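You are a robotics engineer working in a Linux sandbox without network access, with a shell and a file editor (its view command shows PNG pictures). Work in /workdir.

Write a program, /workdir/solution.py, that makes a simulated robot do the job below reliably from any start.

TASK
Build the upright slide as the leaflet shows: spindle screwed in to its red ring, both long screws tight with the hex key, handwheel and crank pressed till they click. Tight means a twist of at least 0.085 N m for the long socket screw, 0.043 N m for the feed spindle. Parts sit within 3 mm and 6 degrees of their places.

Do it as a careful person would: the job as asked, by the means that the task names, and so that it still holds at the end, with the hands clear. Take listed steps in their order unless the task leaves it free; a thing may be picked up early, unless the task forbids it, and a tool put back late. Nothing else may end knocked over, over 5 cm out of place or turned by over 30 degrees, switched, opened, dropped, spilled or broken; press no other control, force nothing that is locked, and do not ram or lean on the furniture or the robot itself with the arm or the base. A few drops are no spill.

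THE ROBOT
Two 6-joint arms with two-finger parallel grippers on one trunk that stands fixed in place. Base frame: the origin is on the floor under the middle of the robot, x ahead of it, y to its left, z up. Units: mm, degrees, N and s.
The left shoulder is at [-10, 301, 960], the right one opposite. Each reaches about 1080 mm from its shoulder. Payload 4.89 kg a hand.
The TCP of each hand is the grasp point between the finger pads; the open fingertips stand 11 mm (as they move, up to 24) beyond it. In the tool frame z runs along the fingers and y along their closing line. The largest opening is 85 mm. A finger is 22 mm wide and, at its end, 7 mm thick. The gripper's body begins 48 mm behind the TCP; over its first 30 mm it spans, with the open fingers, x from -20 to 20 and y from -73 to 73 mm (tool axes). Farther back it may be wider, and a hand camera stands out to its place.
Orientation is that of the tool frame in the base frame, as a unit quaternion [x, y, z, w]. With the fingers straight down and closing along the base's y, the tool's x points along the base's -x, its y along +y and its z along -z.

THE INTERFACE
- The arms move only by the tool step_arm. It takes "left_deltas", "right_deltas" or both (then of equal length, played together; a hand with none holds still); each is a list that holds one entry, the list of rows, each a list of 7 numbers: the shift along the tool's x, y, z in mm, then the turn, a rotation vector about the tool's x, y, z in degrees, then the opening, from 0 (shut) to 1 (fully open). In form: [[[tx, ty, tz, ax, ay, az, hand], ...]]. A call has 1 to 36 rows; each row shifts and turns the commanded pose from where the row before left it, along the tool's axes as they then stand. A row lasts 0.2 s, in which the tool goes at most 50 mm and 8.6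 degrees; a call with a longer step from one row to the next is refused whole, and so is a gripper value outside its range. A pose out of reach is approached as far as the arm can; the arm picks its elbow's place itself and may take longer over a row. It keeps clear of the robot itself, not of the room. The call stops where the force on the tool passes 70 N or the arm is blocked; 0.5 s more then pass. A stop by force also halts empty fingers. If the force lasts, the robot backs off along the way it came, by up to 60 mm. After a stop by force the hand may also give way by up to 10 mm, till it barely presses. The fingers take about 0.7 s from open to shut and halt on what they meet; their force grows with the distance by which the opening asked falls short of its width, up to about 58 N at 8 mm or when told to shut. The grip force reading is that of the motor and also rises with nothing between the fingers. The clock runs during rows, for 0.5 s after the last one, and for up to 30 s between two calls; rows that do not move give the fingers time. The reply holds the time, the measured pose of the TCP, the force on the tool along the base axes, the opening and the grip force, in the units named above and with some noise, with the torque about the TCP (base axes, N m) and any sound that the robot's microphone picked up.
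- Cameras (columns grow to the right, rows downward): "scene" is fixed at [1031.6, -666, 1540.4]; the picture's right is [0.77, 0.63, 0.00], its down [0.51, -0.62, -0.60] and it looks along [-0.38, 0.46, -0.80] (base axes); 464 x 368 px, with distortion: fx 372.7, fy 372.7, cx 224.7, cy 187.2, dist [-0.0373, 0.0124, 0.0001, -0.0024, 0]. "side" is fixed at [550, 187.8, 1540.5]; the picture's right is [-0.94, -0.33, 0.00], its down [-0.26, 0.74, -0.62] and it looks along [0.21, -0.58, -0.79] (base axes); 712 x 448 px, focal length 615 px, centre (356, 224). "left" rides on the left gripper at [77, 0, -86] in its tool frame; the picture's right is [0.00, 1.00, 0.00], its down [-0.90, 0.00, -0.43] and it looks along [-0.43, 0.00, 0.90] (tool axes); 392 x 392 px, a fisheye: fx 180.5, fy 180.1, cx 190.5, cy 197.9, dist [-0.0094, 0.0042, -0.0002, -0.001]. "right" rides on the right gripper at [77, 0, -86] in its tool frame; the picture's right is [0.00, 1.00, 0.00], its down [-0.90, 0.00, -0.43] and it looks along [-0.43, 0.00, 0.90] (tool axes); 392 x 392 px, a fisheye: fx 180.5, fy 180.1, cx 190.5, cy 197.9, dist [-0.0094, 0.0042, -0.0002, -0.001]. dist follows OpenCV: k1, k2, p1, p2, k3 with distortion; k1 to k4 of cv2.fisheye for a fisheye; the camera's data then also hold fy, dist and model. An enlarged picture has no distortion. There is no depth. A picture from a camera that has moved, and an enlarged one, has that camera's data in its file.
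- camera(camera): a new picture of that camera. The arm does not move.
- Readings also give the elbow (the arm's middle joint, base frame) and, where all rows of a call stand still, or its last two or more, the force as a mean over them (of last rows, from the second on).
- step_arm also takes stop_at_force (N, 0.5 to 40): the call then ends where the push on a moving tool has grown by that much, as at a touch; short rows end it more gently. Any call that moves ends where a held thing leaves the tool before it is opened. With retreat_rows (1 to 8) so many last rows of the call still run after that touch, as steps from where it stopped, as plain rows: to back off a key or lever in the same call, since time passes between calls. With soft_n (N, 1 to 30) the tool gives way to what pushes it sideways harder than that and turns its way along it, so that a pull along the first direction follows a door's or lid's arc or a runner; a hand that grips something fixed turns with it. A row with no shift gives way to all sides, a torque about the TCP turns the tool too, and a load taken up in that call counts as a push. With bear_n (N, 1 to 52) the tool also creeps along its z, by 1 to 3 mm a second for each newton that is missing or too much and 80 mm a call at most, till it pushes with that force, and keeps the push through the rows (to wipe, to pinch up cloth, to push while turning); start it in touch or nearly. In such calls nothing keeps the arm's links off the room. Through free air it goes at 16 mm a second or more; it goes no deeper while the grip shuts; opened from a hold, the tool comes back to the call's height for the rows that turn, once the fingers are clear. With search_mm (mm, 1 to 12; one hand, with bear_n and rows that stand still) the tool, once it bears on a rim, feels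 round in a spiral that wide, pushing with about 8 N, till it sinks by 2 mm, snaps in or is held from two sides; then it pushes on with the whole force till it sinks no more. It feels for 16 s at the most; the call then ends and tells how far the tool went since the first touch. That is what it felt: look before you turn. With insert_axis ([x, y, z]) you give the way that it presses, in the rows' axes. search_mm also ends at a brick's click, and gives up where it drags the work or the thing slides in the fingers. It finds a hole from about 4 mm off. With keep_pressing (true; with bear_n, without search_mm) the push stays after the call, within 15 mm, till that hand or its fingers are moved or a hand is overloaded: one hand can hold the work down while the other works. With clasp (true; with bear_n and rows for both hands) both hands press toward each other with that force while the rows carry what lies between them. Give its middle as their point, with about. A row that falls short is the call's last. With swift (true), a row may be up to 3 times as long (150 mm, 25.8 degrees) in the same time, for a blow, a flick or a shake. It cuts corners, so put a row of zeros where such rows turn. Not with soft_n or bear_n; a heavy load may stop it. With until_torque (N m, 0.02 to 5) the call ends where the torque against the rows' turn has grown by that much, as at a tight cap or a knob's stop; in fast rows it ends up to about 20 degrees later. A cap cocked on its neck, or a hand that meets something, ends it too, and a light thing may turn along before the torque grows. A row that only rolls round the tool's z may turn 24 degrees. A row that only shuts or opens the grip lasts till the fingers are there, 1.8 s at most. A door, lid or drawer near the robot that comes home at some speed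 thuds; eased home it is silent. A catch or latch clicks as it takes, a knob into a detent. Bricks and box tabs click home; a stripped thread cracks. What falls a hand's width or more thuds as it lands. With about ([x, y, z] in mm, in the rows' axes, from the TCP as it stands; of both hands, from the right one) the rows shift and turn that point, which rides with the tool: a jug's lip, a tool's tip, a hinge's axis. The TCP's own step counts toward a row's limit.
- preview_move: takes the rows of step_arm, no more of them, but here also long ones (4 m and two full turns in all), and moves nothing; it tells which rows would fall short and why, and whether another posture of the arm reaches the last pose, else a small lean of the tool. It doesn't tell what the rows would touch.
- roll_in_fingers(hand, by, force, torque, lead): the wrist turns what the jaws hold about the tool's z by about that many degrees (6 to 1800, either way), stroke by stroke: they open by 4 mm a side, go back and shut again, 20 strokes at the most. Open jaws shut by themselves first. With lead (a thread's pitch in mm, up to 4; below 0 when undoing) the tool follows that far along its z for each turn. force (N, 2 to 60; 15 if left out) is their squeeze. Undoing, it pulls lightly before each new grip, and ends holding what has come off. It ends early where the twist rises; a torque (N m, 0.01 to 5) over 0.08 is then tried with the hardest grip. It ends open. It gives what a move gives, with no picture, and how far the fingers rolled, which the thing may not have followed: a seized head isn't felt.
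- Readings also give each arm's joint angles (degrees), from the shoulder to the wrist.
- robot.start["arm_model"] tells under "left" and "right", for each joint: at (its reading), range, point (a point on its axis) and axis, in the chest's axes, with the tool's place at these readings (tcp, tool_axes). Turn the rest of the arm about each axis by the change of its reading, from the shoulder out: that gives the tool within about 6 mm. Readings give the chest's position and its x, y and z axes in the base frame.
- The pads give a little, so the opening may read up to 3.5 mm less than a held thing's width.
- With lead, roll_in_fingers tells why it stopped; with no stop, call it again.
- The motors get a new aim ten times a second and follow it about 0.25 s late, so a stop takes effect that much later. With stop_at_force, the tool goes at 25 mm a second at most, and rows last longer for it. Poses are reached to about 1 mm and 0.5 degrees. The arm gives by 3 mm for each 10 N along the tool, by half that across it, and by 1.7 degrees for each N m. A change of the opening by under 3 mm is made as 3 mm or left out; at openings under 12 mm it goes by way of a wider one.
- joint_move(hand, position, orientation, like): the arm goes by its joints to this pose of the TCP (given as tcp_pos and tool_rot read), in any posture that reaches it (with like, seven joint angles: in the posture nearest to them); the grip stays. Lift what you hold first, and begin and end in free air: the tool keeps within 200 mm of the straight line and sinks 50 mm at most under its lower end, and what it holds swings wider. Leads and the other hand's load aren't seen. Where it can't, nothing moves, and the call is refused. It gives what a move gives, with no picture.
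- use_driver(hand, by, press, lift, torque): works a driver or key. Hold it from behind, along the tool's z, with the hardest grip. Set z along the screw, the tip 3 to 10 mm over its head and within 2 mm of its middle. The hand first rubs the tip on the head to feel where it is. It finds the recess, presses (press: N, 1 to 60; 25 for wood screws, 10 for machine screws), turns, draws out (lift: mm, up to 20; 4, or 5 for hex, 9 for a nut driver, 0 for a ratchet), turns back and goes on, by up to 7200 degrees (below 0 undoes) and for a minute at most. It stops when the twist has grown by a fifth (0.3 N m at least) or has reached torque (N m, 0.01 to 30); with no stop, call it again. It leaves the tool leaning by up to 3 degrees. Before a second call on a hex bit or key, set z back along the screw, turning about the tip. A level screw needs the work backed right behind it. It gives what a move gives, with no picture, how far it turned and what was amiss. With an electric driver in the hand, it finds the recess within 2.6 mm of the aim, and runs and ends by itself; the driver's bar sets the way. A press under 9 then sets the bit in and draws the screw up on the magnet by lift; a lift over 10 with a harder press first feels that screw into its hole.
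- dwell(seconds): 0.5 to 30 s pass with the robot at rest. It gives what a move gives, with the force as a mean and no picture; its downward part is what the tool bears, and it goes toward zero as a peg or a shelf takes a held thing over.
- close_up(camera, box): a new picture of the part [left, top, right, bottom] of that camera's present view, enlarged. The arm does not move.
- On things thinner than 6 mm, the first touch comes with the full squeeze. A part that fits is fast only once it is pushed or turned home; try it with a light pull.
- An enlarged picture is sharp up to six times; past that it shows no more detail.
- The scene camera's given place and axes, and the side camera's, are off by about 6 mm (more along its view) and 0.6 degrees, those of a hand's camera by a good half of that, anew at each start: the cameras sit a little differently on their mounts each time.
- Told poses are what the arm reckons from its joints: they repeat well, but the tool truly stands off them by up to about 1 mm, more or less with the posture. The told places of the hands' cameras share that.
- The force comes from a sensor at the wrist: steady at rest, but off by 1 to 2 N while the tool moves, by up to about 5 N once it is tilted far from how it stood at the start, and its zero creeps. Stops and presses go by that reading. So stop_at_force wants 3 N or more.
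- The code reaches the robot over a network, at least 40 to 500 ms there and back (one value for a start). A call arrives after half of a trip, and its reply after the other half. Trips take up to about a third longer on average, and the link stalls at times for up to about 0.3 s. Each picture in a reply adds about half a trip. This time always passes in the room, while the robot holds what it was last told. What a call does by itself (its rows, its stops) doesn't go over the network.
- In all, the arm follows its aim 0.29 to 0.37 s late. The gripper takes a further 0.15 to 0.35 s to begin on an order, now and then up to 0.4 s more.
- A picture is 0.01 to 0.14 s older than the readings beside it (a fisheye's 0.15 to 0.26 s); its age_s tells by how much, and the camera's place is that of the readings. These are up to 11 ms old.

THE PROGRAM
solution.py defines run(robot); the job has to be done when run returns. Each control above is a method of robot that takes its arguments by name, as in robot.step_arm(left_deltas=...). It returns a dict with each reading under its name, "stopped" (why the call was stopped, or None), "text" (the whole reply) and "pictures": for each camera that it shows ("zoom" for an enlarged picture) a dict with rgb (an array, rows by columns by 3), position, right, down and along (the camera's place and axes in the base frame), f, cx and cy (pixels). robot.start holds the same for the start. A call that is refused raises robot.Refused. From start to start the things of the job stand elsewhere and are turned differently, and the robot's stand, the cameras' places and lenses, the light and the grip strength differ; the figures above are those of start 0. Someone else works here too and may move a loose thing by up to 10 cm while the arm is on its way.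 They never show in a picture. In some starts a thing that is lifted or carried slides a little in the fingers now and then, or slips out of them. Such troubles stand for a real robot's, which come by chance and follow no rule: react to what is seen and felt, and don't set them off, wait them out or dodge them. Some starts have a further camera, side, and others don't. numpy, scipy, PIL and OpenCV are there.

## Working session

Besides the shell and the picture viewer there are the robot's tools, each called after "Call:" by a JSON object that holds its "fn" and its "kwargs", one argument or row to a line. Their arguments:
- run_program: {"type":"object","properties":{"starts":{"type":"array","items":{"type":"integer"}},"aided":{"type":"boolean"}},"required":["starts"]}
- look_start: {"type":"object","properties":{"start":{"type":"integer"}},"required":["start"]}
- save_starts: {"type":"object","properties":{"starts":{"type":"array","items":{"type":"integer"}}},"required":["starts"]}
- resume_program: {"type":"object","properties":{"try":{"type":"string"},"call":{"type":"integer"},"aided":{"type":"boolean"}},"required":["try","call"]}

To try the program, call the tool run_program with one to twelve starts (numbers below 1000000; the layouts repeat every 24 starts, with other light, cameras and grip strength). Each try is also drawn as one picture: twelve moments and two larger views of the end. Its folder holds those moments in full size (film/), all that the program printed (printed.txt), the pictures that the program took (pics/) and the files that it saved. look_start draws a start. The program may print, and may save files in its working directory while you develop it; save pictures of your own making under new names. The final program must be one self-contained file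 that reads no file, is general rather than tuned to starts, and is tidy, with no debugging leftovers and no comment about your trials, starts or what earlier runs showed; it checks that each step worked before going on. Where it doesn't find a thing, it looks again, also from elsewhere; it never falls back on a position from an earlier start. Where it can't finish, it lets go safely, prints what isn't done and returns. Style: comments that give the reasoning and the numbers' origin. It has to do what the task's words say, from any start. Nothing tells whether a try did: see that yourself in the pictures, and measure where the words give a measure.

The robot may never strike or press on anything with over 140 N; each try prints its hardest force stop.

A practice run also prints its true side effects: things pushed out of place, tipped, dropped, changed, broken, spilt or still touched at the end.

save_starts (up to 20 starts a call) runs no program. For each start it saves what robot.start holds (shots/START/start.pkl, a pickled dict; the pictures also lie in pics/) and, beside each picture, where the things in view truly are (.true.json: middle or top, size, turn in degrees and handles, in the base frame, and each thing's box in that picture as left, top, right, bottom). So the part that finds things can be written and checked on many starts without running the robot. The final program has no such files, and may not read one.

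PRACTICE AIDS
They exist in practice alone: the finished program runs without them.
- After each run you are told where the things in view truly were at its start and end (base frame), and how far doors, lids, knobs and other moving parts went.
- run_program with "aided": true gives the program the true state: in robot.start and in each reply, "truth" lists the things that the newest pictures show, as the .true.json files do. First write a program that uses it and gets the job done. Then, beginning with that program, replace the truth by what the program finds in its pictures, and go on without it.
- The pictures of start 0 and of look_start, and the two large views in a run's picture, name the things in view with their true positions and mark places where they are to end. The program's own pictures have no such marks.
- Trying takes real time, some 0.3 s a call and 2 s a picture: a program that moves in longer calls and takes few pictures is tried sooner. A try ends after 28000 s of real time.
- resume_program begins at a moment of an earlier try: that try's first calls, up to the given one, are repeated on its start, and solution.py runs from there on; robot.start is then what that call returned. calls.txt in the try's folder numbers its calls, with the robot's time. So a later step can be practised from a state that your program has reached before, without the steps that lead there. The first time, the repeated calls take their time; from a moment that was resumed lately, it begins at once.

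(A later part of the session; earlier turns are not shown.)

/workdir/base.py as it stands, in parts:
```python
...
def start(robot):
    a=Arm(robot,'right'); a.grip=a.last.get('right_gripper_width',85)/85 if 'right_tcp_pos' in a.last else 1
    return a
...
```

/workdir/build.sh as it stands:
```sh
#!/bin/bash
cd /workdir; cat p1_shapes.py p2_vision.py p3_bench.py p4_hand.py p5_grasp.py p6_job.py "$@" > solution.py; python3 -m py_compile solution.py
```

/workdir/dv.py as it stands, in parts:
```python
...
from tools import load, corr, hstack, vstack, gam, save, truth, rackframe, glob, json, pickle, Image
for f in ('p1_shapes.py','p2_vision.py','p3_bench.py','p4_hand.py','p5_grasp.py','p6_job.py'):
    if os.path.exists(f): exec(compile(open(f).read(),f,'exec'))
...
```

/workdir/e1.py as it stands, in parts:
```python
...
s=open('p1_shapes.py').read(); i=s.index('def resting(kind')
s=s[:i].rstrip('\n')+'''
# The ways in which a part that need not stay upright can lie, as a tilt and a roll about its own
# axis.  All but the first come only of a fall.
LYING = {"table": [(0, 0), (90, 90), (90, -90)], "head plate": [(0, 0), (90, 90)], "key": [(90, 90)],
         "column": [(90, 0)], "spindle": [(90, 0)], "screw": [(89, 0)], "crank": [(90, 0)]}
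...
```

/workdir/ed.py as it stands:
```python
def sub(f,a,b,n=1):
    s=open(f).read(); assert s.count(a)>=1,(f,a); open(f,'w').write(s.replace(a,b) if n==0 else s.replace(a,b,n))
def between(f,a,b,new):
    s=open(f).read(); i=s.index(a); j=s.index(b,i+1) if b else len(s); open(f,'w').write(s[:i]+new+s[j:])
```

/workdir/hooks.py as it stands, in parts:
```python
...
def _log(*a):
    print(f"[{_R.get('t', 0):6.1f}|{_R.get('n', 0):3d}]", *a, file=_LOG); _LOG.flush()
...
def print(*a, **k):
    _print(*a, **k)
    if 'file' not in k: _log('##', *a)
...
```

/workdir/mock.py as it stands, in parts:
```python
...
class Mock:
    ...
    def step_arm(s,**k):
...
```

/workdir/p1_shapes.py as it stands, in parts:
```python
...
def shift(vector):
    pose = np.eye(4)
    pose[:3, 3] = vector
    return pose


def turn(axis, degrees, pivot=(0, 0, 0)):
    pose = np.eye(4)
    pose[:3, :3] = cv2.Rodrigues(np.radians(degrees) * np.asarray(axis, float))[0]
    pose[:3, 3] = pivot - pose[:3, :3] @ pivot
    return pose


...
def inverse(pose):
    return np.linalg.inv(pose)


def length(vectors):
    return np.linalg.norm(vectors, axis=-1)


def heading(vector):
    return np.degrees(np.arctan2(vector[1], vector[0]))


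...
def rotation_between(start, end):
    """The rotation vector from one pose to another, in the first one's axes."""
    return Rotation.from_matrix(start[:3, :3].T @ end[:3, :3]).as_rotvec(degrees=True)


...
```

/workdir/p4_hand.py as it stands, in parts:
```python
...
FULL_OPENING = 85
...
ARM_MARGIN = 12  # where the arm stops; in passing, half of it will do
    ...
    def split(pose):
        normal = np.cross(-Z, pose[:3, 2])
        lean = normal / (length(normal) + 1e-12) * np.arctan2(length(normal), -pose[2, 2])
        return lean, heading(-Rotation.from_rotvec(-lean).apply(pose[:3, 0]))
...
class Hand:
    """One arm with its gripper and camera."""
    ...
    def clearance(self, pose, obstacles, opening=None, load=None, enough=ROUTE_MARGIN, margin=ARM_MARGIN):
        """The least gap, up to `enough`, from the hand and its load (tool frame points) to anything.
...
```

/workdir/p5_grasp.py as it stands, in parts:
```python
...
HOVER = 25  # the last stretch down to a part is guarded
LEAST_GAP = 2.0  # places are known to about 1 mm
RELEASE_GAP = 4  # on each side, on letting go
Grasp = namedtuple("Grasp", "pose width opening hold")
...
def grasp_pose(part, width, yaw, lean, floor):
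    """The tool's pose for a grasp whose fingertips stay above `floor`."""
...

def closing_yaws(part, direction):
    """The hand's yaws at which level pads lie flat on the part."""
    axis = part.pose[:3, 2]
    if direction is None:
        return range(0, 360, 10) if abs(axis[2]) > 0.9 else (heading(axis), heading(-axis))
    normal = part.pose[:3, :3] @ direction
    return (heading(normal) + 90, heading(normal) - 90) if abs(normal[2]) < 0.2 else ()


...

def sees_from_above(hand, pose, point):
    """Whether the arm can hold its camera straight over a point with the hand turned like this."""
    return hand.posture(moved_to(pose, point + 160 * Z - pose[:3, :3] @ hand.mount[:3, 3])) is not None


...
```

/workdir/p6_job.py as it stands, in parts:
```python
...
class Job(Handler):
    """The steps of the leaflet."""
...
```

```bash
cd /workdir; cat > e10.py <<'EOF'
from ed import *
f='p5_grasp.py'
between(f,'def closing_yaws(','def sees_from_above','''def closing_yaws(part, direction, first):
    """The hand's yaws at which level pads lie flat on the part; `first` is one for a round part."""
    axis = part.pose[:3, 2]
    if direction is None:
        return first + np.arange(0, 360, 10) if abs(axis[2]) > 0.9 else (heading(axis), heading(-axis))
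    normal = part.pose[:3, :3] @ direction
    return (heading(normal) + 90, heading(normal) - 90) if abs(normal[2]) < 0.2 else ()


def grasps(hand, part, leans, ways, margin=ARM_MARGIN):
    """The grasps that the arm reaches and that have room, roomiest first for each lean in turn."""
    bench = hand.bench
    obstacles, with_bench = hand.obstacles(ignore=[part, bench.fixtures[0]]), hand.obstacles(ignore=[part])

    def with_room(centred, width):
        for slack, aside in SQUEEZES:
            pose, opening = centred @ shift(aside * X), min(width + slack, FULL_OPENING)
            pose[2, 3] = centred[2, 3]
            gap = min(hand.clearance(shift(z * Z) @ pose, obstacles, opening, None, 10, margin) for z in (0, HOVER))
            if gap >= LEAST_GAP and hand.clearance(pose, with_bench, opening, None, 1, margin) > 0:
                cost = (length(rotation_between(hand.pose, pose)) / 90 - gap - slack / 3 + abs(aside)
                        + 2 * (not sees_from_above(hand, pose, part.middle)))
                return [(cost, Grasp(pose, width, opening, inverse(pose) @ part.pose))]
            if gap < -2 and (slack, aside) == SQUEEZES[1]:
                break
        return []

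    for lean, floor in itertools.product(leans, (1.2, 4)):
        # Yaws count from the racks, so that the fingers fit in between them.
        options = [option for direction, width in ways
                   for yaw in closing_yaws(part, direction, heading(bench.frame[:3, 0]))
                   for option in with_room(grasp_pose(part, width, yaw, lean, bench.height + floor), width)]
        yield from (grasp for _, grasp in sorted(options, key=lambda option: option[0]))


''')
sub(f,'''RELEASE_GAP = 4''','''# How much wider than the part the fingers open, and how far aside they stand, as room gets tight.
SQUEEZES = ((14, 0), (7, 0), (7, 1), (7, -1), (7, 2.5), (7, -2.5), (7, 4), (7, -4))
RELEASE_GAP = 4''')
EOF
python3 e10.py; (python3 mock.py 45 69 93 > tmp/a.txt 2>&1 & python3 mock.py 117 141 36 > tmp/b.txt 2>&1; wait; cat tmp/a.txt tmp/b.txt | cut -c1-420)
```

```text
45 | L21 | move foot 15 | stand key [91. 68.  4.] | move collar 0 | move crank 0 | >>The upright slide is built. | 539 calls 110 pics 1287s cpu 85
69 | L21 | move foot 15 | stand key [91. 68.  4.] | move collar 0 | move crank 0 | >>The upright slide is built. | 539 calls 110 pics 1287s cpu 80
93 | L21 | move foot 15 | stand key [91. 68.  4.] | move collar 0 | move crank 0 | >>The upright slide is built. | 538 calls 110 pics 1287s cpu 76
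117 | L21 | move foot 15 | stand key [91. 68.  4.] | move collar 0 | move crank 0 | >>The upright slide is built. | 538 calls 110 pics 1287s cpu 84
141 | L21 | move foot 15 | stand key [91. 68.  4.] | move collar 0 | move crank 0 | >>The upright slide is built. | 538 calls 110 pics 1287s cpu 79
36 | L12 | move foot 0 | move buffer ring 25 | stand key [ 122. -374.    0.] | move thrust ring 25 | move head plate 15 | >>The upright slide is built. | 553 calls 112 pics 1353s cpu 37
```

```bash
cd /workdir; cat > hooks_drop.py <<'EOF'

# ---- forced drops (development only)
import random as _rnd
_D = dict(left=None, done=set(), rng=None)
_KINDS = None  # all
_pick0 = Job.pick
def _pick(s, part, grasp):
    _pick0(s, part, grasp)
    if _D['rng'] is None: _D['rng'] = _rnd.Random(int(1000 * sum(s.robot.start['pictures']['scene']['position'])))
    rng = _D['rng']; _D['left'] = None
    if id(part) not in _D['done'] and part.name != 'foot' and (not _KINDS or part.name in _KINDS) and rng.random() < _P:
        _D['left'] = rng.choice([1, 1, 2, 2, 3, 3, 4, 5, 6]); _D['done'].add(id(part))
Job.pick = _pick
_P = 0.5
_play0 = Hand.play
def _play(s, rows, **o):
    if _D['left'] and s.held is not None and not o and max(length(np.array(r[:3], float)) for r in rows) > 9:
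        _D['left'] -= 1
        if not _D['left']:
            moving = [r for r in rows if np.any(r)]; k = _D['rng'].randrange(min(len(moving), 30)); part = s.held; w = s.width
            out = [[*map(float, r), 0.0] for r in moving[:k]] + [[*map(float, r), min(1, (w + 9) / 85)] for r in (moving[k:k + 3] + [np.zeros(6)] * 3)[:3]] + [[0] * 6 + [0.0]] * 2
            s.reply = s.robot.step_arm(**{s.name + '_deltas': [out]}); _log('@@ FORCED DROP', part.name, s.pose[:3, 3])
            return _play0(s, [np.zeros(6)] * 2)
    return _play0(s, rows, **o)
Hand.play = _play
_survey0 = Job.survey
def _survey(s):
    try: _survey0(s)
    except Setback:
        if s.tries >= 3: _log('@@ giving up early'); raise SystemExit
        raise
EOF
./build.sh hooks.py hooks_drop.py; nohup nice sh -c 'python3 mock.py $(seq 1000 1047)' > tmp/f1.txt 2>&1 &
```

```text
(no output)
```

Call:
{"fn": "run_program", "kwargs": {
  "starts": [120,133,134,140,125,136],
  "aided": true
}}

```text
start 120: the program ran to its end; ended at 328 s after 162 calls; force stops 0; side effects: none; picture: runs/039_start120/film.png
truly, at the start (base frame, mm): slide foot middle [836.0, -300.0, 751.0], turned 58.0 degrees; guide column middle [685.0, -190.0, 794.0], turned -90.0 degrees; red buffer ring middle [665.0, -272.0, 744.0], turned 32.0 degrees; guide column middle [730.0, -190.0, 794.0], turned -90.0 degrees; red buffer ring middle [836.0, -531.0, 744.0], turned -68.0 degrees; slide table middle [633.0, -77.0, 761.0], turned -90.0 degrees; thrust ring middle [671.0, -317.0, 743.0], turned 68.0 degrees; head plate middle [703.0, -364.0, 748.0], turned -175.0 degrees; graduated collar middle [652.0, -508.0, 746.0], turned -6.0 degrees; long socket screw middle [684.0, -122.0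, 806.0], turned -90.0 degrees; long socket screw middle [720.0, -122.0, 806.0], turned -90.0 degrees; feed spindle middle [775.0, -190.0, 786.0], turned -90.0 degrees; slide handwheel middle [710.0, -440.0, 748.0], turned 87.0 degrees; crank handle middle [613.0, -183.0, 746.0], turned 57.0 degrees; stepped shaft middle [680.0, -10.0, 774.0], turned -90.0 degrees; gear spacer middle [670.0, 90.0, 744.0], turned -90.0 degrees
truly, at the end (base frame, mm): slide foot middle [836.0, -300.0, 751.0], turned 58.0 degrees; guide column middle [890.0, -314.0, 763.0], turned -123.0 degrees; red buffer ring middle [665.0, -272.0, 744.0], turned 32.0 degrees; guide column middle [848.0, -280.0, 802.0], turned -168.0 degrees; red buffer ring middle [836.0, -531.0, 744.0], turned -68.0 degrees; slide table middle [633.0, -77.0, 761.0], turned -90.0 degrees; thrust ring middle [671.0, -317.0, 743.0], turned 68.0 degrees; head plate middle [703.0, -364.0, 748.0], turned -175.0 degrees; graduated collar middle [652.0, -508.0, 746.0], turned -6.0 degrees; long socket screw middle [684.0, -122.0, 806.0], turned -90.0 degrees; long socket screw middle [720.0, -122.0, 806.0], turned -90.0 degrees; feed spindle middle [775.0, -190.0, 786.0], turned -90.0 degrees; slide handwheel middle [710.0, -440.0, 748.0], turned 87.0 degrees; crank handle middle [613.0, -183.0, 746.0], turned 57.0 degrees; blue hex key middle [776.0, -122.0, 797.0], turned -90.0 degrees; leaflet middle [1089.0, -281.0, 873.0], turned -89.0 degrees
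  setback: the column left the fingers
  setback: the column is not where it was
  setback: the column is out of reach
  setback: the column is out of reach
  setback: the column is not where it was
  setback: the column is out of reach
  setback: the column is out of reach
  setback: the column is out of reach
Not done: fitting a column; fitting a buffer ring; fitting a buffer ring; fitting the table; starting the spindle; screwing the spindle in; fitting the thrust ring; fitting the head plate; putting a screw in; putting a screw in; tightening a screw; tightening a screw; putting the key back; fitting the collar; fitting the handwheel; pressing the handwheel home; fitting the crank; pressing the crank home; clearing the hands

start 133: the program ran to its end; ended at 456 s after 223 calls; force stops 0; side effects: none; picture: runs/039_start133/film.png
truly, at the start (base frame, mm): slide foot middle [866.0, -309.0, 751.0], turned 159.0 degrees; guide column middle [685.0, -140.0, 794.0], turned -90.0 degrees; red buffer ring middle [723.0, -286.0, 744.0], turned 7.0 degrees; guide column middle [730.0, -140.0, 794.0], turned -90.0 degrees; red buffer ring middle [869.0, -22.0, 744.0], turned 78.0 degrees; slide table middle [870.0, -194.0, 761.0], turned -133.0 degrees; thrust ring middle [734.0, -242.0, 743.0], turned 67.0 degrees; head plate middle [676.0, -437.0, 748.0], turned 168.0 degrees; graduated collar middle [663.0, -229.0, 746.0], turned 73.0 degrees; long socket screw middle [684.0, -72.0, 806.0], turned -90.0 degrees; long socket screw middle [720.0, -72.0, 806.0], turned -90.0 degrees; feed spindle middle [775.0, -140.0, 786.0], turned -90.0 degrees; slide handwheel middle [780.0, -438.0, 748.0], turned -65.0 degrees; crank handle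 middle [912.0, -108.0, 746.0], turned -98.0 degrees; stepped shaft middle [680.0, 40.0, 774.0], turned -90.0 degrees; blue hex key middle [776.0, -72.0, 797.0], turned -90.0 degrees
truly, at the end (base frame, mm): slide foot middle [866.0, -309.0, 751.0], turned 159.0 degrees; guide column middle [844.0, -300.0, 802.0], turned 129.0 degrees; red buffer ring middle [911.0, -306.0, 766.0], turned -38.0 degrees; guide column middle [888.0, -318.0, 802.0], turned -96.0 degrees; red buffer ring middle [869.0, -22.0, 744.0], turned 78.0 degrees; slide table middle [870.0, -194.0, 761.0], turned -133.0 degrees; thrust ring middle [734.0, -242.0, 743.0], turned 67.0 degrees; head plate middle [676.0, -437.0, 748.0], turned 168.0 degrees; graduated collar middle [663.0, -229.0, 746.0], turned 73.0 degrees; long socket screw middle [684.0, -72.0, 806.0], turned -90.0 degrees; long socket screw middle [720.0, -72.0, 806.0], turned -90.0 degrees; feed spindle middle [775.0, -140.0, 786.0], turned -90.0 degrees; slide handwheel middle [780.0, -438.0, 748.0], turned -65.0 degrees; crank handle middle [912.0, -108.0, 746.0], turned -98.0 degrees; gearbox case middle [685.0, 430.0, 753.0], turned -90.0 degrees
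  setback: the buffer ring left the fingers
  setback: the buffer ring is not where it was
  setback: not found: buffer ring
  setback: not found: buffer ring
  setback: not found: buffer ring
  setback: not found: buffer ring
Not done: fitting a buffer ring; fitting a buffer ring; fitting the table; starting the spindle; screwing the spindle in; fitting the thrust ring; fitting the head plate; putting a screw in; putting a screw in; tightening a screw; tightening a screw; putting the key back; fitting the collar; fitting the handwheel; pressing the handwheel home; fitting the crank; pressing the crank home; clearing the hands

start 134: the program ran to its end; ended at 1327 s after 646 calls; force stops 0; side effects: none; picture: runs/039_start134/film.png
truly, at the start (base frame, mm): slide foot middle [826.0, -377.0, 751.0], turned 75.0 degrees; guide column middle [685.0, -140.0, 794.0], turned -90.0 degrees; red buffer ring middle [908.0, -190.0, 744.0], turned -17.0 degrees; guide column middle [730.0, -140.0, 794.0], turned -90.0 degrees; red buffer ring middle [898.0, -252.0, 744.0], turned -161.0 degrees; slide table middle [767.0, -250.0, 761.0], turned 175.0 degrees; thrust ring middle [679.0, -264.0, 743.0], turned 95.0 degrees; head plate middle [664.0, -384.0, 748.0], turned 98.0 degrees; graduated collar middle [714.0, -462.0, 746.0], turned 91.0 degrees; long socket screw middle [684.0, -72.0, 806.0], turned -90.0 degrees; long socket screw middle [720.0, -72.0, 806.0], turned -90.0 degrees; feed spindle middle [775.0, -140.0, 786.0], turned -90.0 degrees; slide handwheel middle [779.0, -511.0, 748.0], turned 78.0 degrees; crank handle middle [737.0, -349.0, 746.0], turned -74.0 degrees; stepped shaft middle [680.0, 40.0, 774.0], turned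 -90.0 degrees; short shaft middle [715.0, 40.0, 767.0], turned -90.0 degrees
truly, at the end (base frame, mm): slide foot middle [827.0, -378.0, 751.0], turned 75.0 degrees; guide column middle [832.0, -354.0, 802.0], turned 128.0 degrees; red buffer ring middle [821.0, -401.0, 766.0], turned -64.0 degrees; guide column middle [821.0, -401.0, 802.0], turned -51.0 degrees; red buffer ring middle [832.0, -354.0, 766.0], turned -84.0 degrees; slide table middle [823.0, -377.0, 791.0], turned -103.0 degrees; thrust ring middle [826.0, -377.0, 848.0], turned -175.0 degrees; head plate middle [826.0, -378.0, 856.0], turned 76.0 degrees; graduated collar middle [827.0, -378.0, 870.0], turned 127.0 degrees; long socket screw middle [833.0, -355.0, 808.0], turned 49.0 degrees; long socket screw middle [821.0, -401.0, 808.0], turned 29.0 degrees; feed spindle middle [827.0, -378.0, 844.0], turned -157.0 degrees; slide handwheel middle [827.0, -378.0, 885.0], turned -104.0 degrees; crank handle middle [822.0, -396.0, 903.0], turned -66.0 degrees; leaflet middle [1093.0, -253.0, 873.0], turned -83.0 degrees; blue hex key middle [776.0, -72.0, 797.0], turned -90.0 degrees
  setback: the column left the fingers
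  setback: the key left the fingers
  setback: the fingers did not close on the crank
  setback: the crank is not where it was
The upright slide is built.

start 140: the program ran to its end; ended at 234 s after 139 calls; force stops 0; side effects: none; picture: runs/039_start140/film.png
truly, at the start (base frame, mm): slide foot middle [777.0, 396.0, 751.0], turned -115.0 degrees; guide column middle [513.0, 456.0, 794.0], turned -45.0 degrees; red buffer ring middle [461.0, 417.0, 744.0], turned -91.0 degrees; guide column middle [545.0, 488.0, 794.0], turned -45.0 degrees; red buffer ring middle [804.0, 264.0, 744.0], turned 146.0 degrees; slide table middle [636.0, 384.0, 761.0], turned -137.0 degrees; thrust ring middle [536.0, 644.0, 743.0], turned 148.0 degrees; head plate middle [713.0, 217.0, 748.0], turned -35.0 degrees; graduated collar middle [847.0, 327.0, 746.0], turned 134.0 degrees; long socket screw middle [464.0, 503.0, 806.0], turned -45.0 degrees; long socket screw middle [489.0, 529.0, 806.0], turned -45.0 degrees; feed spindle middle [576.0, 520.0, 786.0], turned -45.0 degrees; slide handwheel middle [556.0, 416.0, 748.0], turned 63.0 degrees; crank handle middle [624.0, 681.0, 746.0], turned 26.0 degrees; blue hex key middle [529.0, 568.0, 797.0], turned -45.0 degrees; stepped shaft middle [382.0, 580.0, 774.0], turned -45.0 degrees
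truly, at the end (base frame, mm): slide foot middle [777.0, 396.0, 751.0], turned -115.0 degrees; guide column middle [787.0, 418.0, 802.0], turned 54.0 degrees; red buffer ring middle [461.0, 417.0, 744.0], turned -91.0 degrees; guide column middle [852.0, 407.0, 790.0], turned -87.0 degrees; red buffer ring middle [804.0, 264.0, 744.0], turned 146.0 degrees; slide table middle [636.0, 384.0, 761.0], turned -137.0 degrees; thrust ring middle [536.0, 644.0, 743.0], turned 148.0 degrees; head plate middle [713.0, 217.0, 748.0], turned -35.0 degrees; graduated collar middle [847.0, 327.0, 746.0], turned 134.0 degrees; long socket screw middle [464.0, 503.0, 806.0], turned -45.0 degrees; long socket screw middle [489.0, 529.0, 806.0], turned -45.0 degrees; feed spindle middle [576.0, 520.0, 786.0], turned -45.0 degrees; slide handwheel middle [556.0, 416.0, 748.0], turned 63.0 degrees; crank handle middle [624.0, 681.0, 746.0], turned 26.0 degrees; door middle [428.0, -358.0, 999.0], turned to 0.0 degrees (shut 0.0, open 100.0); leaflet middle [889.0, 580.0, 873.0], turned -39.0 degrees
truly, parts that move: door turns from 0 (shut) to 100 (open) degrees: 0 at the start, 0 to 0 on the way, 0 at the end
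  setback: the column left the fingers
  setback: the column left the fingers
  setback: the column is not where it was
  setback: the column is out of reach
  setback: the column is out of reach
  setback: the column is out of reach
  setback: the column is out of reach
Not done: fitting a column; fitting a buffer ring; fitting a buffer ring; fitting the table; starting the spindle; screwing the spindle in; fitting the thrust ring; fitting the head plate; putting a screw in; putting a screw in; tightening a screw; tightening a screw; putting the key back; fitting the collar; fitting the handwheel; pressing the handwheel home; fitting the crank; pressing the crank home; clearing the hands

start 125: the program ran to its end; ended at 808 s after 465 calls; force stops 0; side effects: none; picture: runs/039_start125/film.png
truly, at the start (base frame, mm): slide foot middle [794.0, -253.0, 751.0], turned 115.0 degrees; guide column middle [685.0, -140.0, 794.0], turned -90.0 degrees; red buffer ring middle [810.0, -459.0, 744.0], turned 175.0 degrees; guide column middle [730.0, -140.0, 794.0], turned -90.0 degrees; red buffer ring middle [620.0, -124.0, 744.0], turned 29.0 degrees; slide table middle [668.0, -273.0, 761.0], turned 82.0 degrees; thrust ring middle [954.0, -94.0, 743.0], turned -54.0 degrees; head plate middle [835.0, -380.0, 748.0], turned -70.0 degrees; graduated collar middle [902.0, -313.0, 746.0], turned -165.0 degrees; long socket screw middle [684.0, -72.0, 806.0], turned -90.0 degrees; long socket screw middle [720.0, -72.0, 806.0], turned -90.0 degrees; feed spindle middle [775.0, -140.0, 786.0], turned -90.0 degrees; slide handwheel middle [706.0, -402.0, 748.0], turned -31.0 degrees; crank handle middle [737.0, -13.0, 746.0], turned -87.0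 degrees; stepped shaft middle [680.0, 40.0, 774.0], turned -90.0 degrees; short shaft middle [715.0, 40.0, 767.0], turned -90.0 degrees
truly, at the end (base frame, mm): slide foot middle [794.0, -253.0, 751.0], turned 115.0 degrees; guide column middle [804.0, -274.0, 802.0], turned -48.0 degrees; red buffer ring middle [783.0, -231.0, 766.0], turned 101.0 degrees; guide column middle [784.0, -231.0, 802.0], turned 159.0 degrees; red buffer ring middle [698.0, -306.0, 751.0], turned 89.0 degrees; slide table middle [668.0, -273.0, 761.0], turned 82.0 degrees; thrust ring middle [954.0, -94.0, 743.0], turned -54.0 degrees; head plate middle [835.0, -380.0, 748.0], turned -70.0 degrees; graduated collar middle [902.0, -313.0, 746.0], turned -165.0 degrees; long socket screw middle [684.0, -72.0, 806.0], turned -90.0 degrees; long socket screw middle [720.0, -72.0, 806.0], turned -90.0 degrees; feed spindle middle [775.0, -140.0, 786.0], turned -90.0 degrees; slide handwheel middle [706.0, -402.0, 748.0], turned -31.0 degrees; crank handle middle [737.0, -13.0, 746.0], turned -87.0 degrees; blue hex key middle [776.0, -72.0, 797.0], turned -90.0 degrees; stepped shaft middle [680.0, 40.0, 774.0], turned -90.0 degrees
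  setback: the column left the fingers
  setback: the column is not where it was
  setback: the column is out of reach
  setback: the column is not where it was
  setback: the buffer ring left the fingers
  setback: the buffer ring is not where it was
  setback: the buffer ring left the fingers
  setback: the buffer ring is not where it was
  setback: the buffer ring is not where it was
  setback: the buffer ring is not where it was
  setback: the buffer ring is not where it was
  setback: the buffer ring is not where it was
  setback: the buffer ring is not where it was
  setback: the buffer ring is not where it was
Not done: fitting a buffer ring; fitting the table; starting the spindle; screwing the spindle in; fitting the thrust ring; fitting the head plate; putting a screw in; putting a screw in; tightening a screw; tightening a screw; putting the key back; fitting the collar; fitting the handwheel; pressing the handwheel home; fitting the crank; pressing the crank home; clearing the hands

start 136: the program ran to its end; ended at 1047 s after 512 calls; force stops 0; side effects: none; picture: runs/039_start136/film.png
truly, at the start (base frame, mm): slide foot middle [807.0, -363.0, 751.0], turned 44.0 degrees; guide column middle [685.0, -190.0, 794.0], turned -90.0 degrees; red buffer ring middle [879.0, -96.0, 744.0], turned -20.0 degrees; guide column middle [730.0, -190.0, 794.0], turned -90.0 degrees; red buffer ring middle [885.0, -249.0, 744.0], turned -69.0 degrees; slide table middle [658.0, -410.0, 761.0], turned -86.0 degrees; thrust ring middle [668.0, -64.0, 743.0], turned 82.0 degrees; head plate middle [735.0, -543.0, 748.0], turned 54.0 degrees; graduated collar middle [657.0, -252.0, 746.0], turned 98.0 degrees; long socket screw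 middle [684.0, -122.0, 806.0], turned -90.0 degrees; long socket screw middle [720.0, -122.0, 806.0], turned -90.0 degrees; feed spindle middle [775.0, -190.0, 786.0], turned -90.0 degrees; slide handwheel middle [860.0, -511.0, 748.0], turned 42.0 degrees; crank handle middle [833.0, -251.0, 746.0], turned -6.0 degrees; stepped shaft middle [680.0, -10.0, 774.0], turned -90.0 degrees; short shaft middle [715.0, -10.0, 767.0], turned -90.0 degrees
truly, at the end (base frame, mm): slide foot middle [807.0, -363.0, 751.0], turned 44.0 degrees; guide column middle [824.0, -346.0, 802.0], turned 120.0 degrees; red buffer ring middle [825.0, -346.0, 766.0], turned 47.0 degrees; guide column middle [790.0, -380.0, 802.0], turned -85.0 degrees; red buffer ring middle [789.0, -380.0, 766.0], turned -80.0 degrees; slide table middle [804.0, -360.0, 791.0], turned -135.0 degrees; thrust ring middle [806.0, -363.0, 848.0], turned -56.0 degrees; head plate middle [807.0, -363.0, 856.0], turned 45.0 degrees; graduated collar middle [657.0, -252.0, 746.0], turned 98.0 degrees; long socket screw middle [824.0, -346.0, 814.0], turned -106.0 degrees; long socket screw middle [781.0, -413.0, 765.0], turned 137.0 degrees; feed spindle middle [807.0, -363.0, 844.0], turned 16.0 degrees; slide handwheel middle [860.0, -511.0, 748.0], turned 42.0 degrees; crank handle middle [994.0, -242.0, 747.0], turned 169.0 degrees; blue hex key middle [776.0, -122.0, 797.0], turned -90.0 degrees; leaflet middle [1082.0, -326.0, 873.0], turned -101.0 degrees
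  setback: the buffer ring left the fingers
  setback: the buffer ring is not where it was
  setback: the fingers did not close on the table
  setback: the table is not where it was
  setback: the thrust ring left the fingers
  setback: the thrust ring is not where it was
  setback: the screw left the fingers
  setback: the screw left the fingers
  setback: the screw is not where it was
  setback: the screw is not where it was
  setback: the screw is out of reach
  setback: the screw is out of reach
  setback: the screw is out of reach
Not done: putting a screw in; tightening a screw; tightening a screw; putting the key back; fitting the collar; fitting the handwheel; pressing the handwheel home; fitting the crank; pressing the crank home; clearing the hands
```

```bash
cd /workdir; for s in 120 133 134 140 125 136; do echo "== $s"; grep -h "@@\|## *setback\|survey \|left the tool\| pick (" runs/039_start$s/log.txt | cut -c1-130 | sed -e 's/ step_arm {}//' | awk '/@@ FORCED/{print prev} /@@|survey|left the tool/{print} /pick \(/{prev=$0}'; done; ls runs/039_start120/film | head -20
```

```text
== 120
[  94.6| 50] survey [('foot', [836.0, -301.0, 752.0]), ('table', [633.0, -77.0, 762.0]), ('handwheel', [710.0, -440.0, 749.0]), ('
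[ 129.7| 60] pick ('column', '[ 684.94 -190.61  849.26] z[ 0.  0. -1.] yaw 140', 28, 'w', 14.1, 'hold', '[  0.29  -0.   104.56] z[
[ 137.0| 62] @@ FORCED DROP column [ 869.2 -281.3  991.7]
[ 178.7| 91] survey [('table', [633.0, -77.0, 762.0]), ('handwheel', [710.0, -440.0, 749.0]), ('head plate', [703.0, -365.0, 749.0
[ 301.3|154] survey [('table', [633.0, -77.0, 762.0]), ('handwheel', [710.0, -440.0, 749.0]), ('head plate', [703.0, -365.0, 749.0
== 133
[  89.1| 52] survey [('foot', [866.0, -309.0, 751.0]), ('table', [870.0, -194.0, 761.0]), ('handwheel', [780.0, -439.0, 748.0]), (
[ 202.7|112] pick ('buffer ring', '[ 722.65 -286.54  764.18] z[ 0.  0. -1.] yaw 30', 38, 'w', 23.9, 'hold', '[-0.18  0.   23.66] z
[ 210.1|116] @@ FORCED DROP buffer ring [ 915.1 -308.4  910. ]
[ 252.7|145] survey RAISED not found: buffer ring
[ 302.9|172] survey RAISED not found: buffer ring
[ 362.7|197] survey RAISED not found: buffer ring
[ 424.9|222] survey RAISED not found: buffer ring
== 134
[  82.7| 50] survey [('foot', [825.0, -378.0, 752.0]), ('table', [767.0, -250.0, 762.0]), ('handwheel', [778.0, -511.0, 749.0]), (
[ 154.7| 84] pick ('column', '[ 729.77 -140.34  848.96] z[ 0.  0. -1.] yaw -10', 28, 'w', 13.5, 'hold', '[  0.37   0.   104.27] z[
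[ 157.3| 85] @@ FORCED DROP column [ 729.8 -140.2  903.1]
[ 359.5|201] pick ('spindle', '[ 774.98 -140.63  829.98] z[-0.    0.01 -1.  ] yaw 70', 24, 'w', 9.9, 'hold', '[ 0.1   0.   85.97] 
[ 374.4|212] @@ FORCED DROP spindle [ 825.1 -378.4  901.7]
[ 789.3|354] pick ('key', '[775.84 -72.7  846.2 ] z[-0.    0.01 -1.  ] yaw -0', 82, 'w', 68.1, 'hold', '[ -0.33   0.   101.17] z[ 
[ 792.4|355] @@ FORCED DROP key [775.4 -72.1 900.1]
[1121.7|530] pick ('collar', '[ 713.89 -462.84  765.44] z[ 0.  0. -1.] yaw 20', 40, 'w', 24.7, 'hold', '[ 0.26  0.   24.47] z[ 0. 
[1134.1|538] @@ FORCED DROP collar [ 825.5 -378.2  914.3]
[1256.7|612] survey [('crank', [719.0, -250.0, 747.0])] cpu 4.1
== 140
[  68.5| 49] survey [('foot', [776.0, 396.0, 751.0]), ('table', [635.0, 384.0, 761.0]), ('handwheel', [555.0, 416.0, 748.0]), ('he
[ 101.8| 59] pick ('column', '[512.56 456.12 848.61] z[ 0. -0. -1.] yaw -95', 28, 'w', 14.0, 'hold', '[  0.02   0.   104.91] z[-0.
[ 104.5| 60] @@ FORCED DROP column [512.2 456.2 903.6]
[ 168.4| 99] pick ('column', '[544.52 487.7  848.61] z[-0.  0. -1.] yaw 15', 28, 'w', 13.6, 'hold', '[  0.4    0.   103.71] z[ 0. 
[ 175.4|102] @@ FORCED DROP column [852.  406.4 925.4]
[ 207.3|130] survey [('table', [635.0, 384.0, 761.0]), ('handwheel', [555.0, 416.0, 748.0]), ('head plate', [712.0, 218.0, 748.0])
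== 125
[  91.8| 50] survey [('foot', [793.0, -252.0, 752.0]), ('table', [667.0, -272.0, 762.0]), ('handwheel', [706.0, -400.0, 749.0]), (
[ 126.7| 60] pick ('column', '[ 685.29 -139.88  849.26] z[-0. -0. -1.] yaw 140', 28, 'w', 14.0, 'hold', '[ -0.78   0.   103.86] z[
[ 137.7| 65] @@ FORCED DROP column [ 862.7 -227.4  878.7]
[ 181.9| 93] survey [('table', [667.0, -272.0, 762.0]), ('handwheel', [706.0, -400.0, 749.0]), ('head plate', [836.0, -379.0, 749.
[ 280.9|150] survey [('table', [667.0, -272.0, 762.0]), ('handwheel', [706.0, -400.0, 749.0]), ('head plate', [836.0, -379.0, 749.
[ 401.4|218] pick ('buffer ring', '[ 810.6  -459.19  765.08] z[ 0. -0. -1.] yaw -20', 38, 'w', 24.0, 'hold', '[-0.49  0.   24.35] 
[ 408.6|222] @@ FORCED DROP buffer ring [ 857.  -261.6  907.9]
[ 450.6|250] survey [('table', [667.0, -272.0, 762.0]), ('handwheel', [706.0, -400.0, 749.0]), ('head plate', [836.0, -379.0, 749.
[ 476.1|263] pick ('buffer ring', '[ 619.94 -124.07  765.08] z[ 0. -0. -1.] yaw -20', 38, 'w', 24.0, 'hold', '[-0.03 -0.   24.06] 
[ 480.9|265] @@ FORCED DROP buffer ring [ 742.4 -204.8  892.8]
[ 529.4|294] survey [('table', [667.0, -272.0, 762.0]), ('handwheel', [706.0, -400.0, 749.0]), ('head plate', [836.0, -379.0, 749.
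[ 632.8|352] survey [('table', [667.0, -272.0, 762.0]), ('handwheel', [706.0, -400.0, 749.0]), ('head plate', [836.0, -379.0, 749.
[ 682.3|381] survey [('table', [667.0, -272.0, 762.0]), ('handwheel', [706.0, -400.0, 749.0]), ('head plate', [836.0, -379.0, 749.
[ 721.6|408] survey [('table', [667.0, -272.0, 762.0]), ('handwheel', [706.0, -400.0, 749.0]), ('head plate', [836.0, -379.0, 749.
[ 760.5|435] survey [('table', [667.0, -272.0, 762.0]), ('handwheel', [706.0, -400.0, 749.0]), ('head plate', [836.0, -379.0, 749.
[ 800.1|462] survey [('table', [667.0, -272.0, 762.0]), ('handwheel', [706.0, -400.0, 749.0]), ('head plate', [836.0, -379.0, 749.
== 136
[  80.3| 50] survey [('foot', [806.0, -363.0, 752.0]), ('table', [658.0, -410.0, 762.0]), ('handwheel', [860.0, -511.0, 749.0]), (
[ 191.1|111] pick ('buffer ring', '[ 884.95 -249.09  764.86] z[ 0. -0. -1.] yaw -10', 38, 'w', 23.9, 'hold', '[-0.51 -0.   23.77] 
[ 197.3|115] @@ FORCED DROP buffer ring [ 899.1 -342.9  905.8]
[ 233.3|143] survey [('table', [658.0, -410.0, 762.0]), ('handwheel', [860.0, -511.0, 749.0]), ('head plate', [735.0, -543.0, 749.
[ 388.0|239] survey [('handwheel', [860.0, -511.0, 749.0]), ('head plate', [735.0, -543.0, 749.0]), ('collar', [657.0, -252.0, 747
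[ 677.6|304] pick ('thrust ring', '[667.64 -64.26 765.02] z[ 0.  0. -1.] yaw 70', 34, 'w', 20.0, 'hold', '[-0.04  0.   23.98] z[ 0
[ 683.1|306] @@ FORCED DROP thrust ring [ 847.2 -292.7 1033.1]
[ 717.6|334] survey [('handwheel', [860.0, -511.0, 749.0]), ('head plate', [735.0, -543.0, 749.0]), ('collar', [657.0, -252.0, 747
[ 825.0|396] pick ('screw', '[ 686.19 -122.27  882.  ] z[-0.03  0.   -1.  ] yaw 30', 24, 'w', 9.7, 'hold', '[ -0.25   0.   137.66]
[ 827.6|397] @@ FORCED DROP screw [ 686.6 -122.7  937.3]
[ 904.9|438] pick ('screw', '[ 722.21 -122.18  882.  ] z[-0.04  0.   -1.  ] yaw 10', 24, 'w', 9.7, 'hold', '[  0.52   0.   136.76]
[ 917.5|447] @@ FORCED DROP screw [ 789.4 -379.4 1044.5]
[ 953.9|477] survey [('handwheel', [860.0, -511.0, 749.0]), ('collar', [657.0, -252.0, 747.0]), ('crank', [833.0, -251.0, 747.0])]
[ 998.3|505] survey [('handwheel', [860.0, -511.0, 749.0]), ('collar', [657.0, -252.0, 747.0]), ('crank', [833.0, -251.0, 747.0]),
00_0s.png
01_20s.png
02_41s.png
03_60s.png
04_77s.png
05_118s.png
06_137s.png
07_163s.png
08_196s.png
09_234s.png
10_278s.png
11_328s.png
```

```bash
cd /workdir; cat tmp/f1.txt | sed -e 's/>>Not done: \([^;]*\);[^|]*/NOT DONE \1 /' -e 's/>>The upright slide is built./OK/' | python3 -c "
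import sys,itertools
for l in sys.stdin: print(' | '.join(k for k,_ in itertools.groupby(l.rstrip().split(' | '))))" | grep -c OK;  cat tmp/f1.txt | sed -e 's/>>Not done: \([^;]*\);[^|]*/NOT DONE \1 /' -e 's/>>The upright slide is built./OK/' | python3 -c "
import sys,itertools
for l in sys.stdin: print(' | '.join(k for k,_ in itertools.groupby(l.rstrip().split(' | '))))" | grep "setback\|NOT\|Error" | cut -c1-300
```

```text
47
1026 | L18 | move table 45 | move head plate 45 | move collar 25 | >>  setback: the crank is out of reach | NOT DONE fitting the crank | 473 calls 103 pics 1200s cpu 27
```

```bash
cd /workdir; ./build.sh hooks.py
```

```text
(no output)
```

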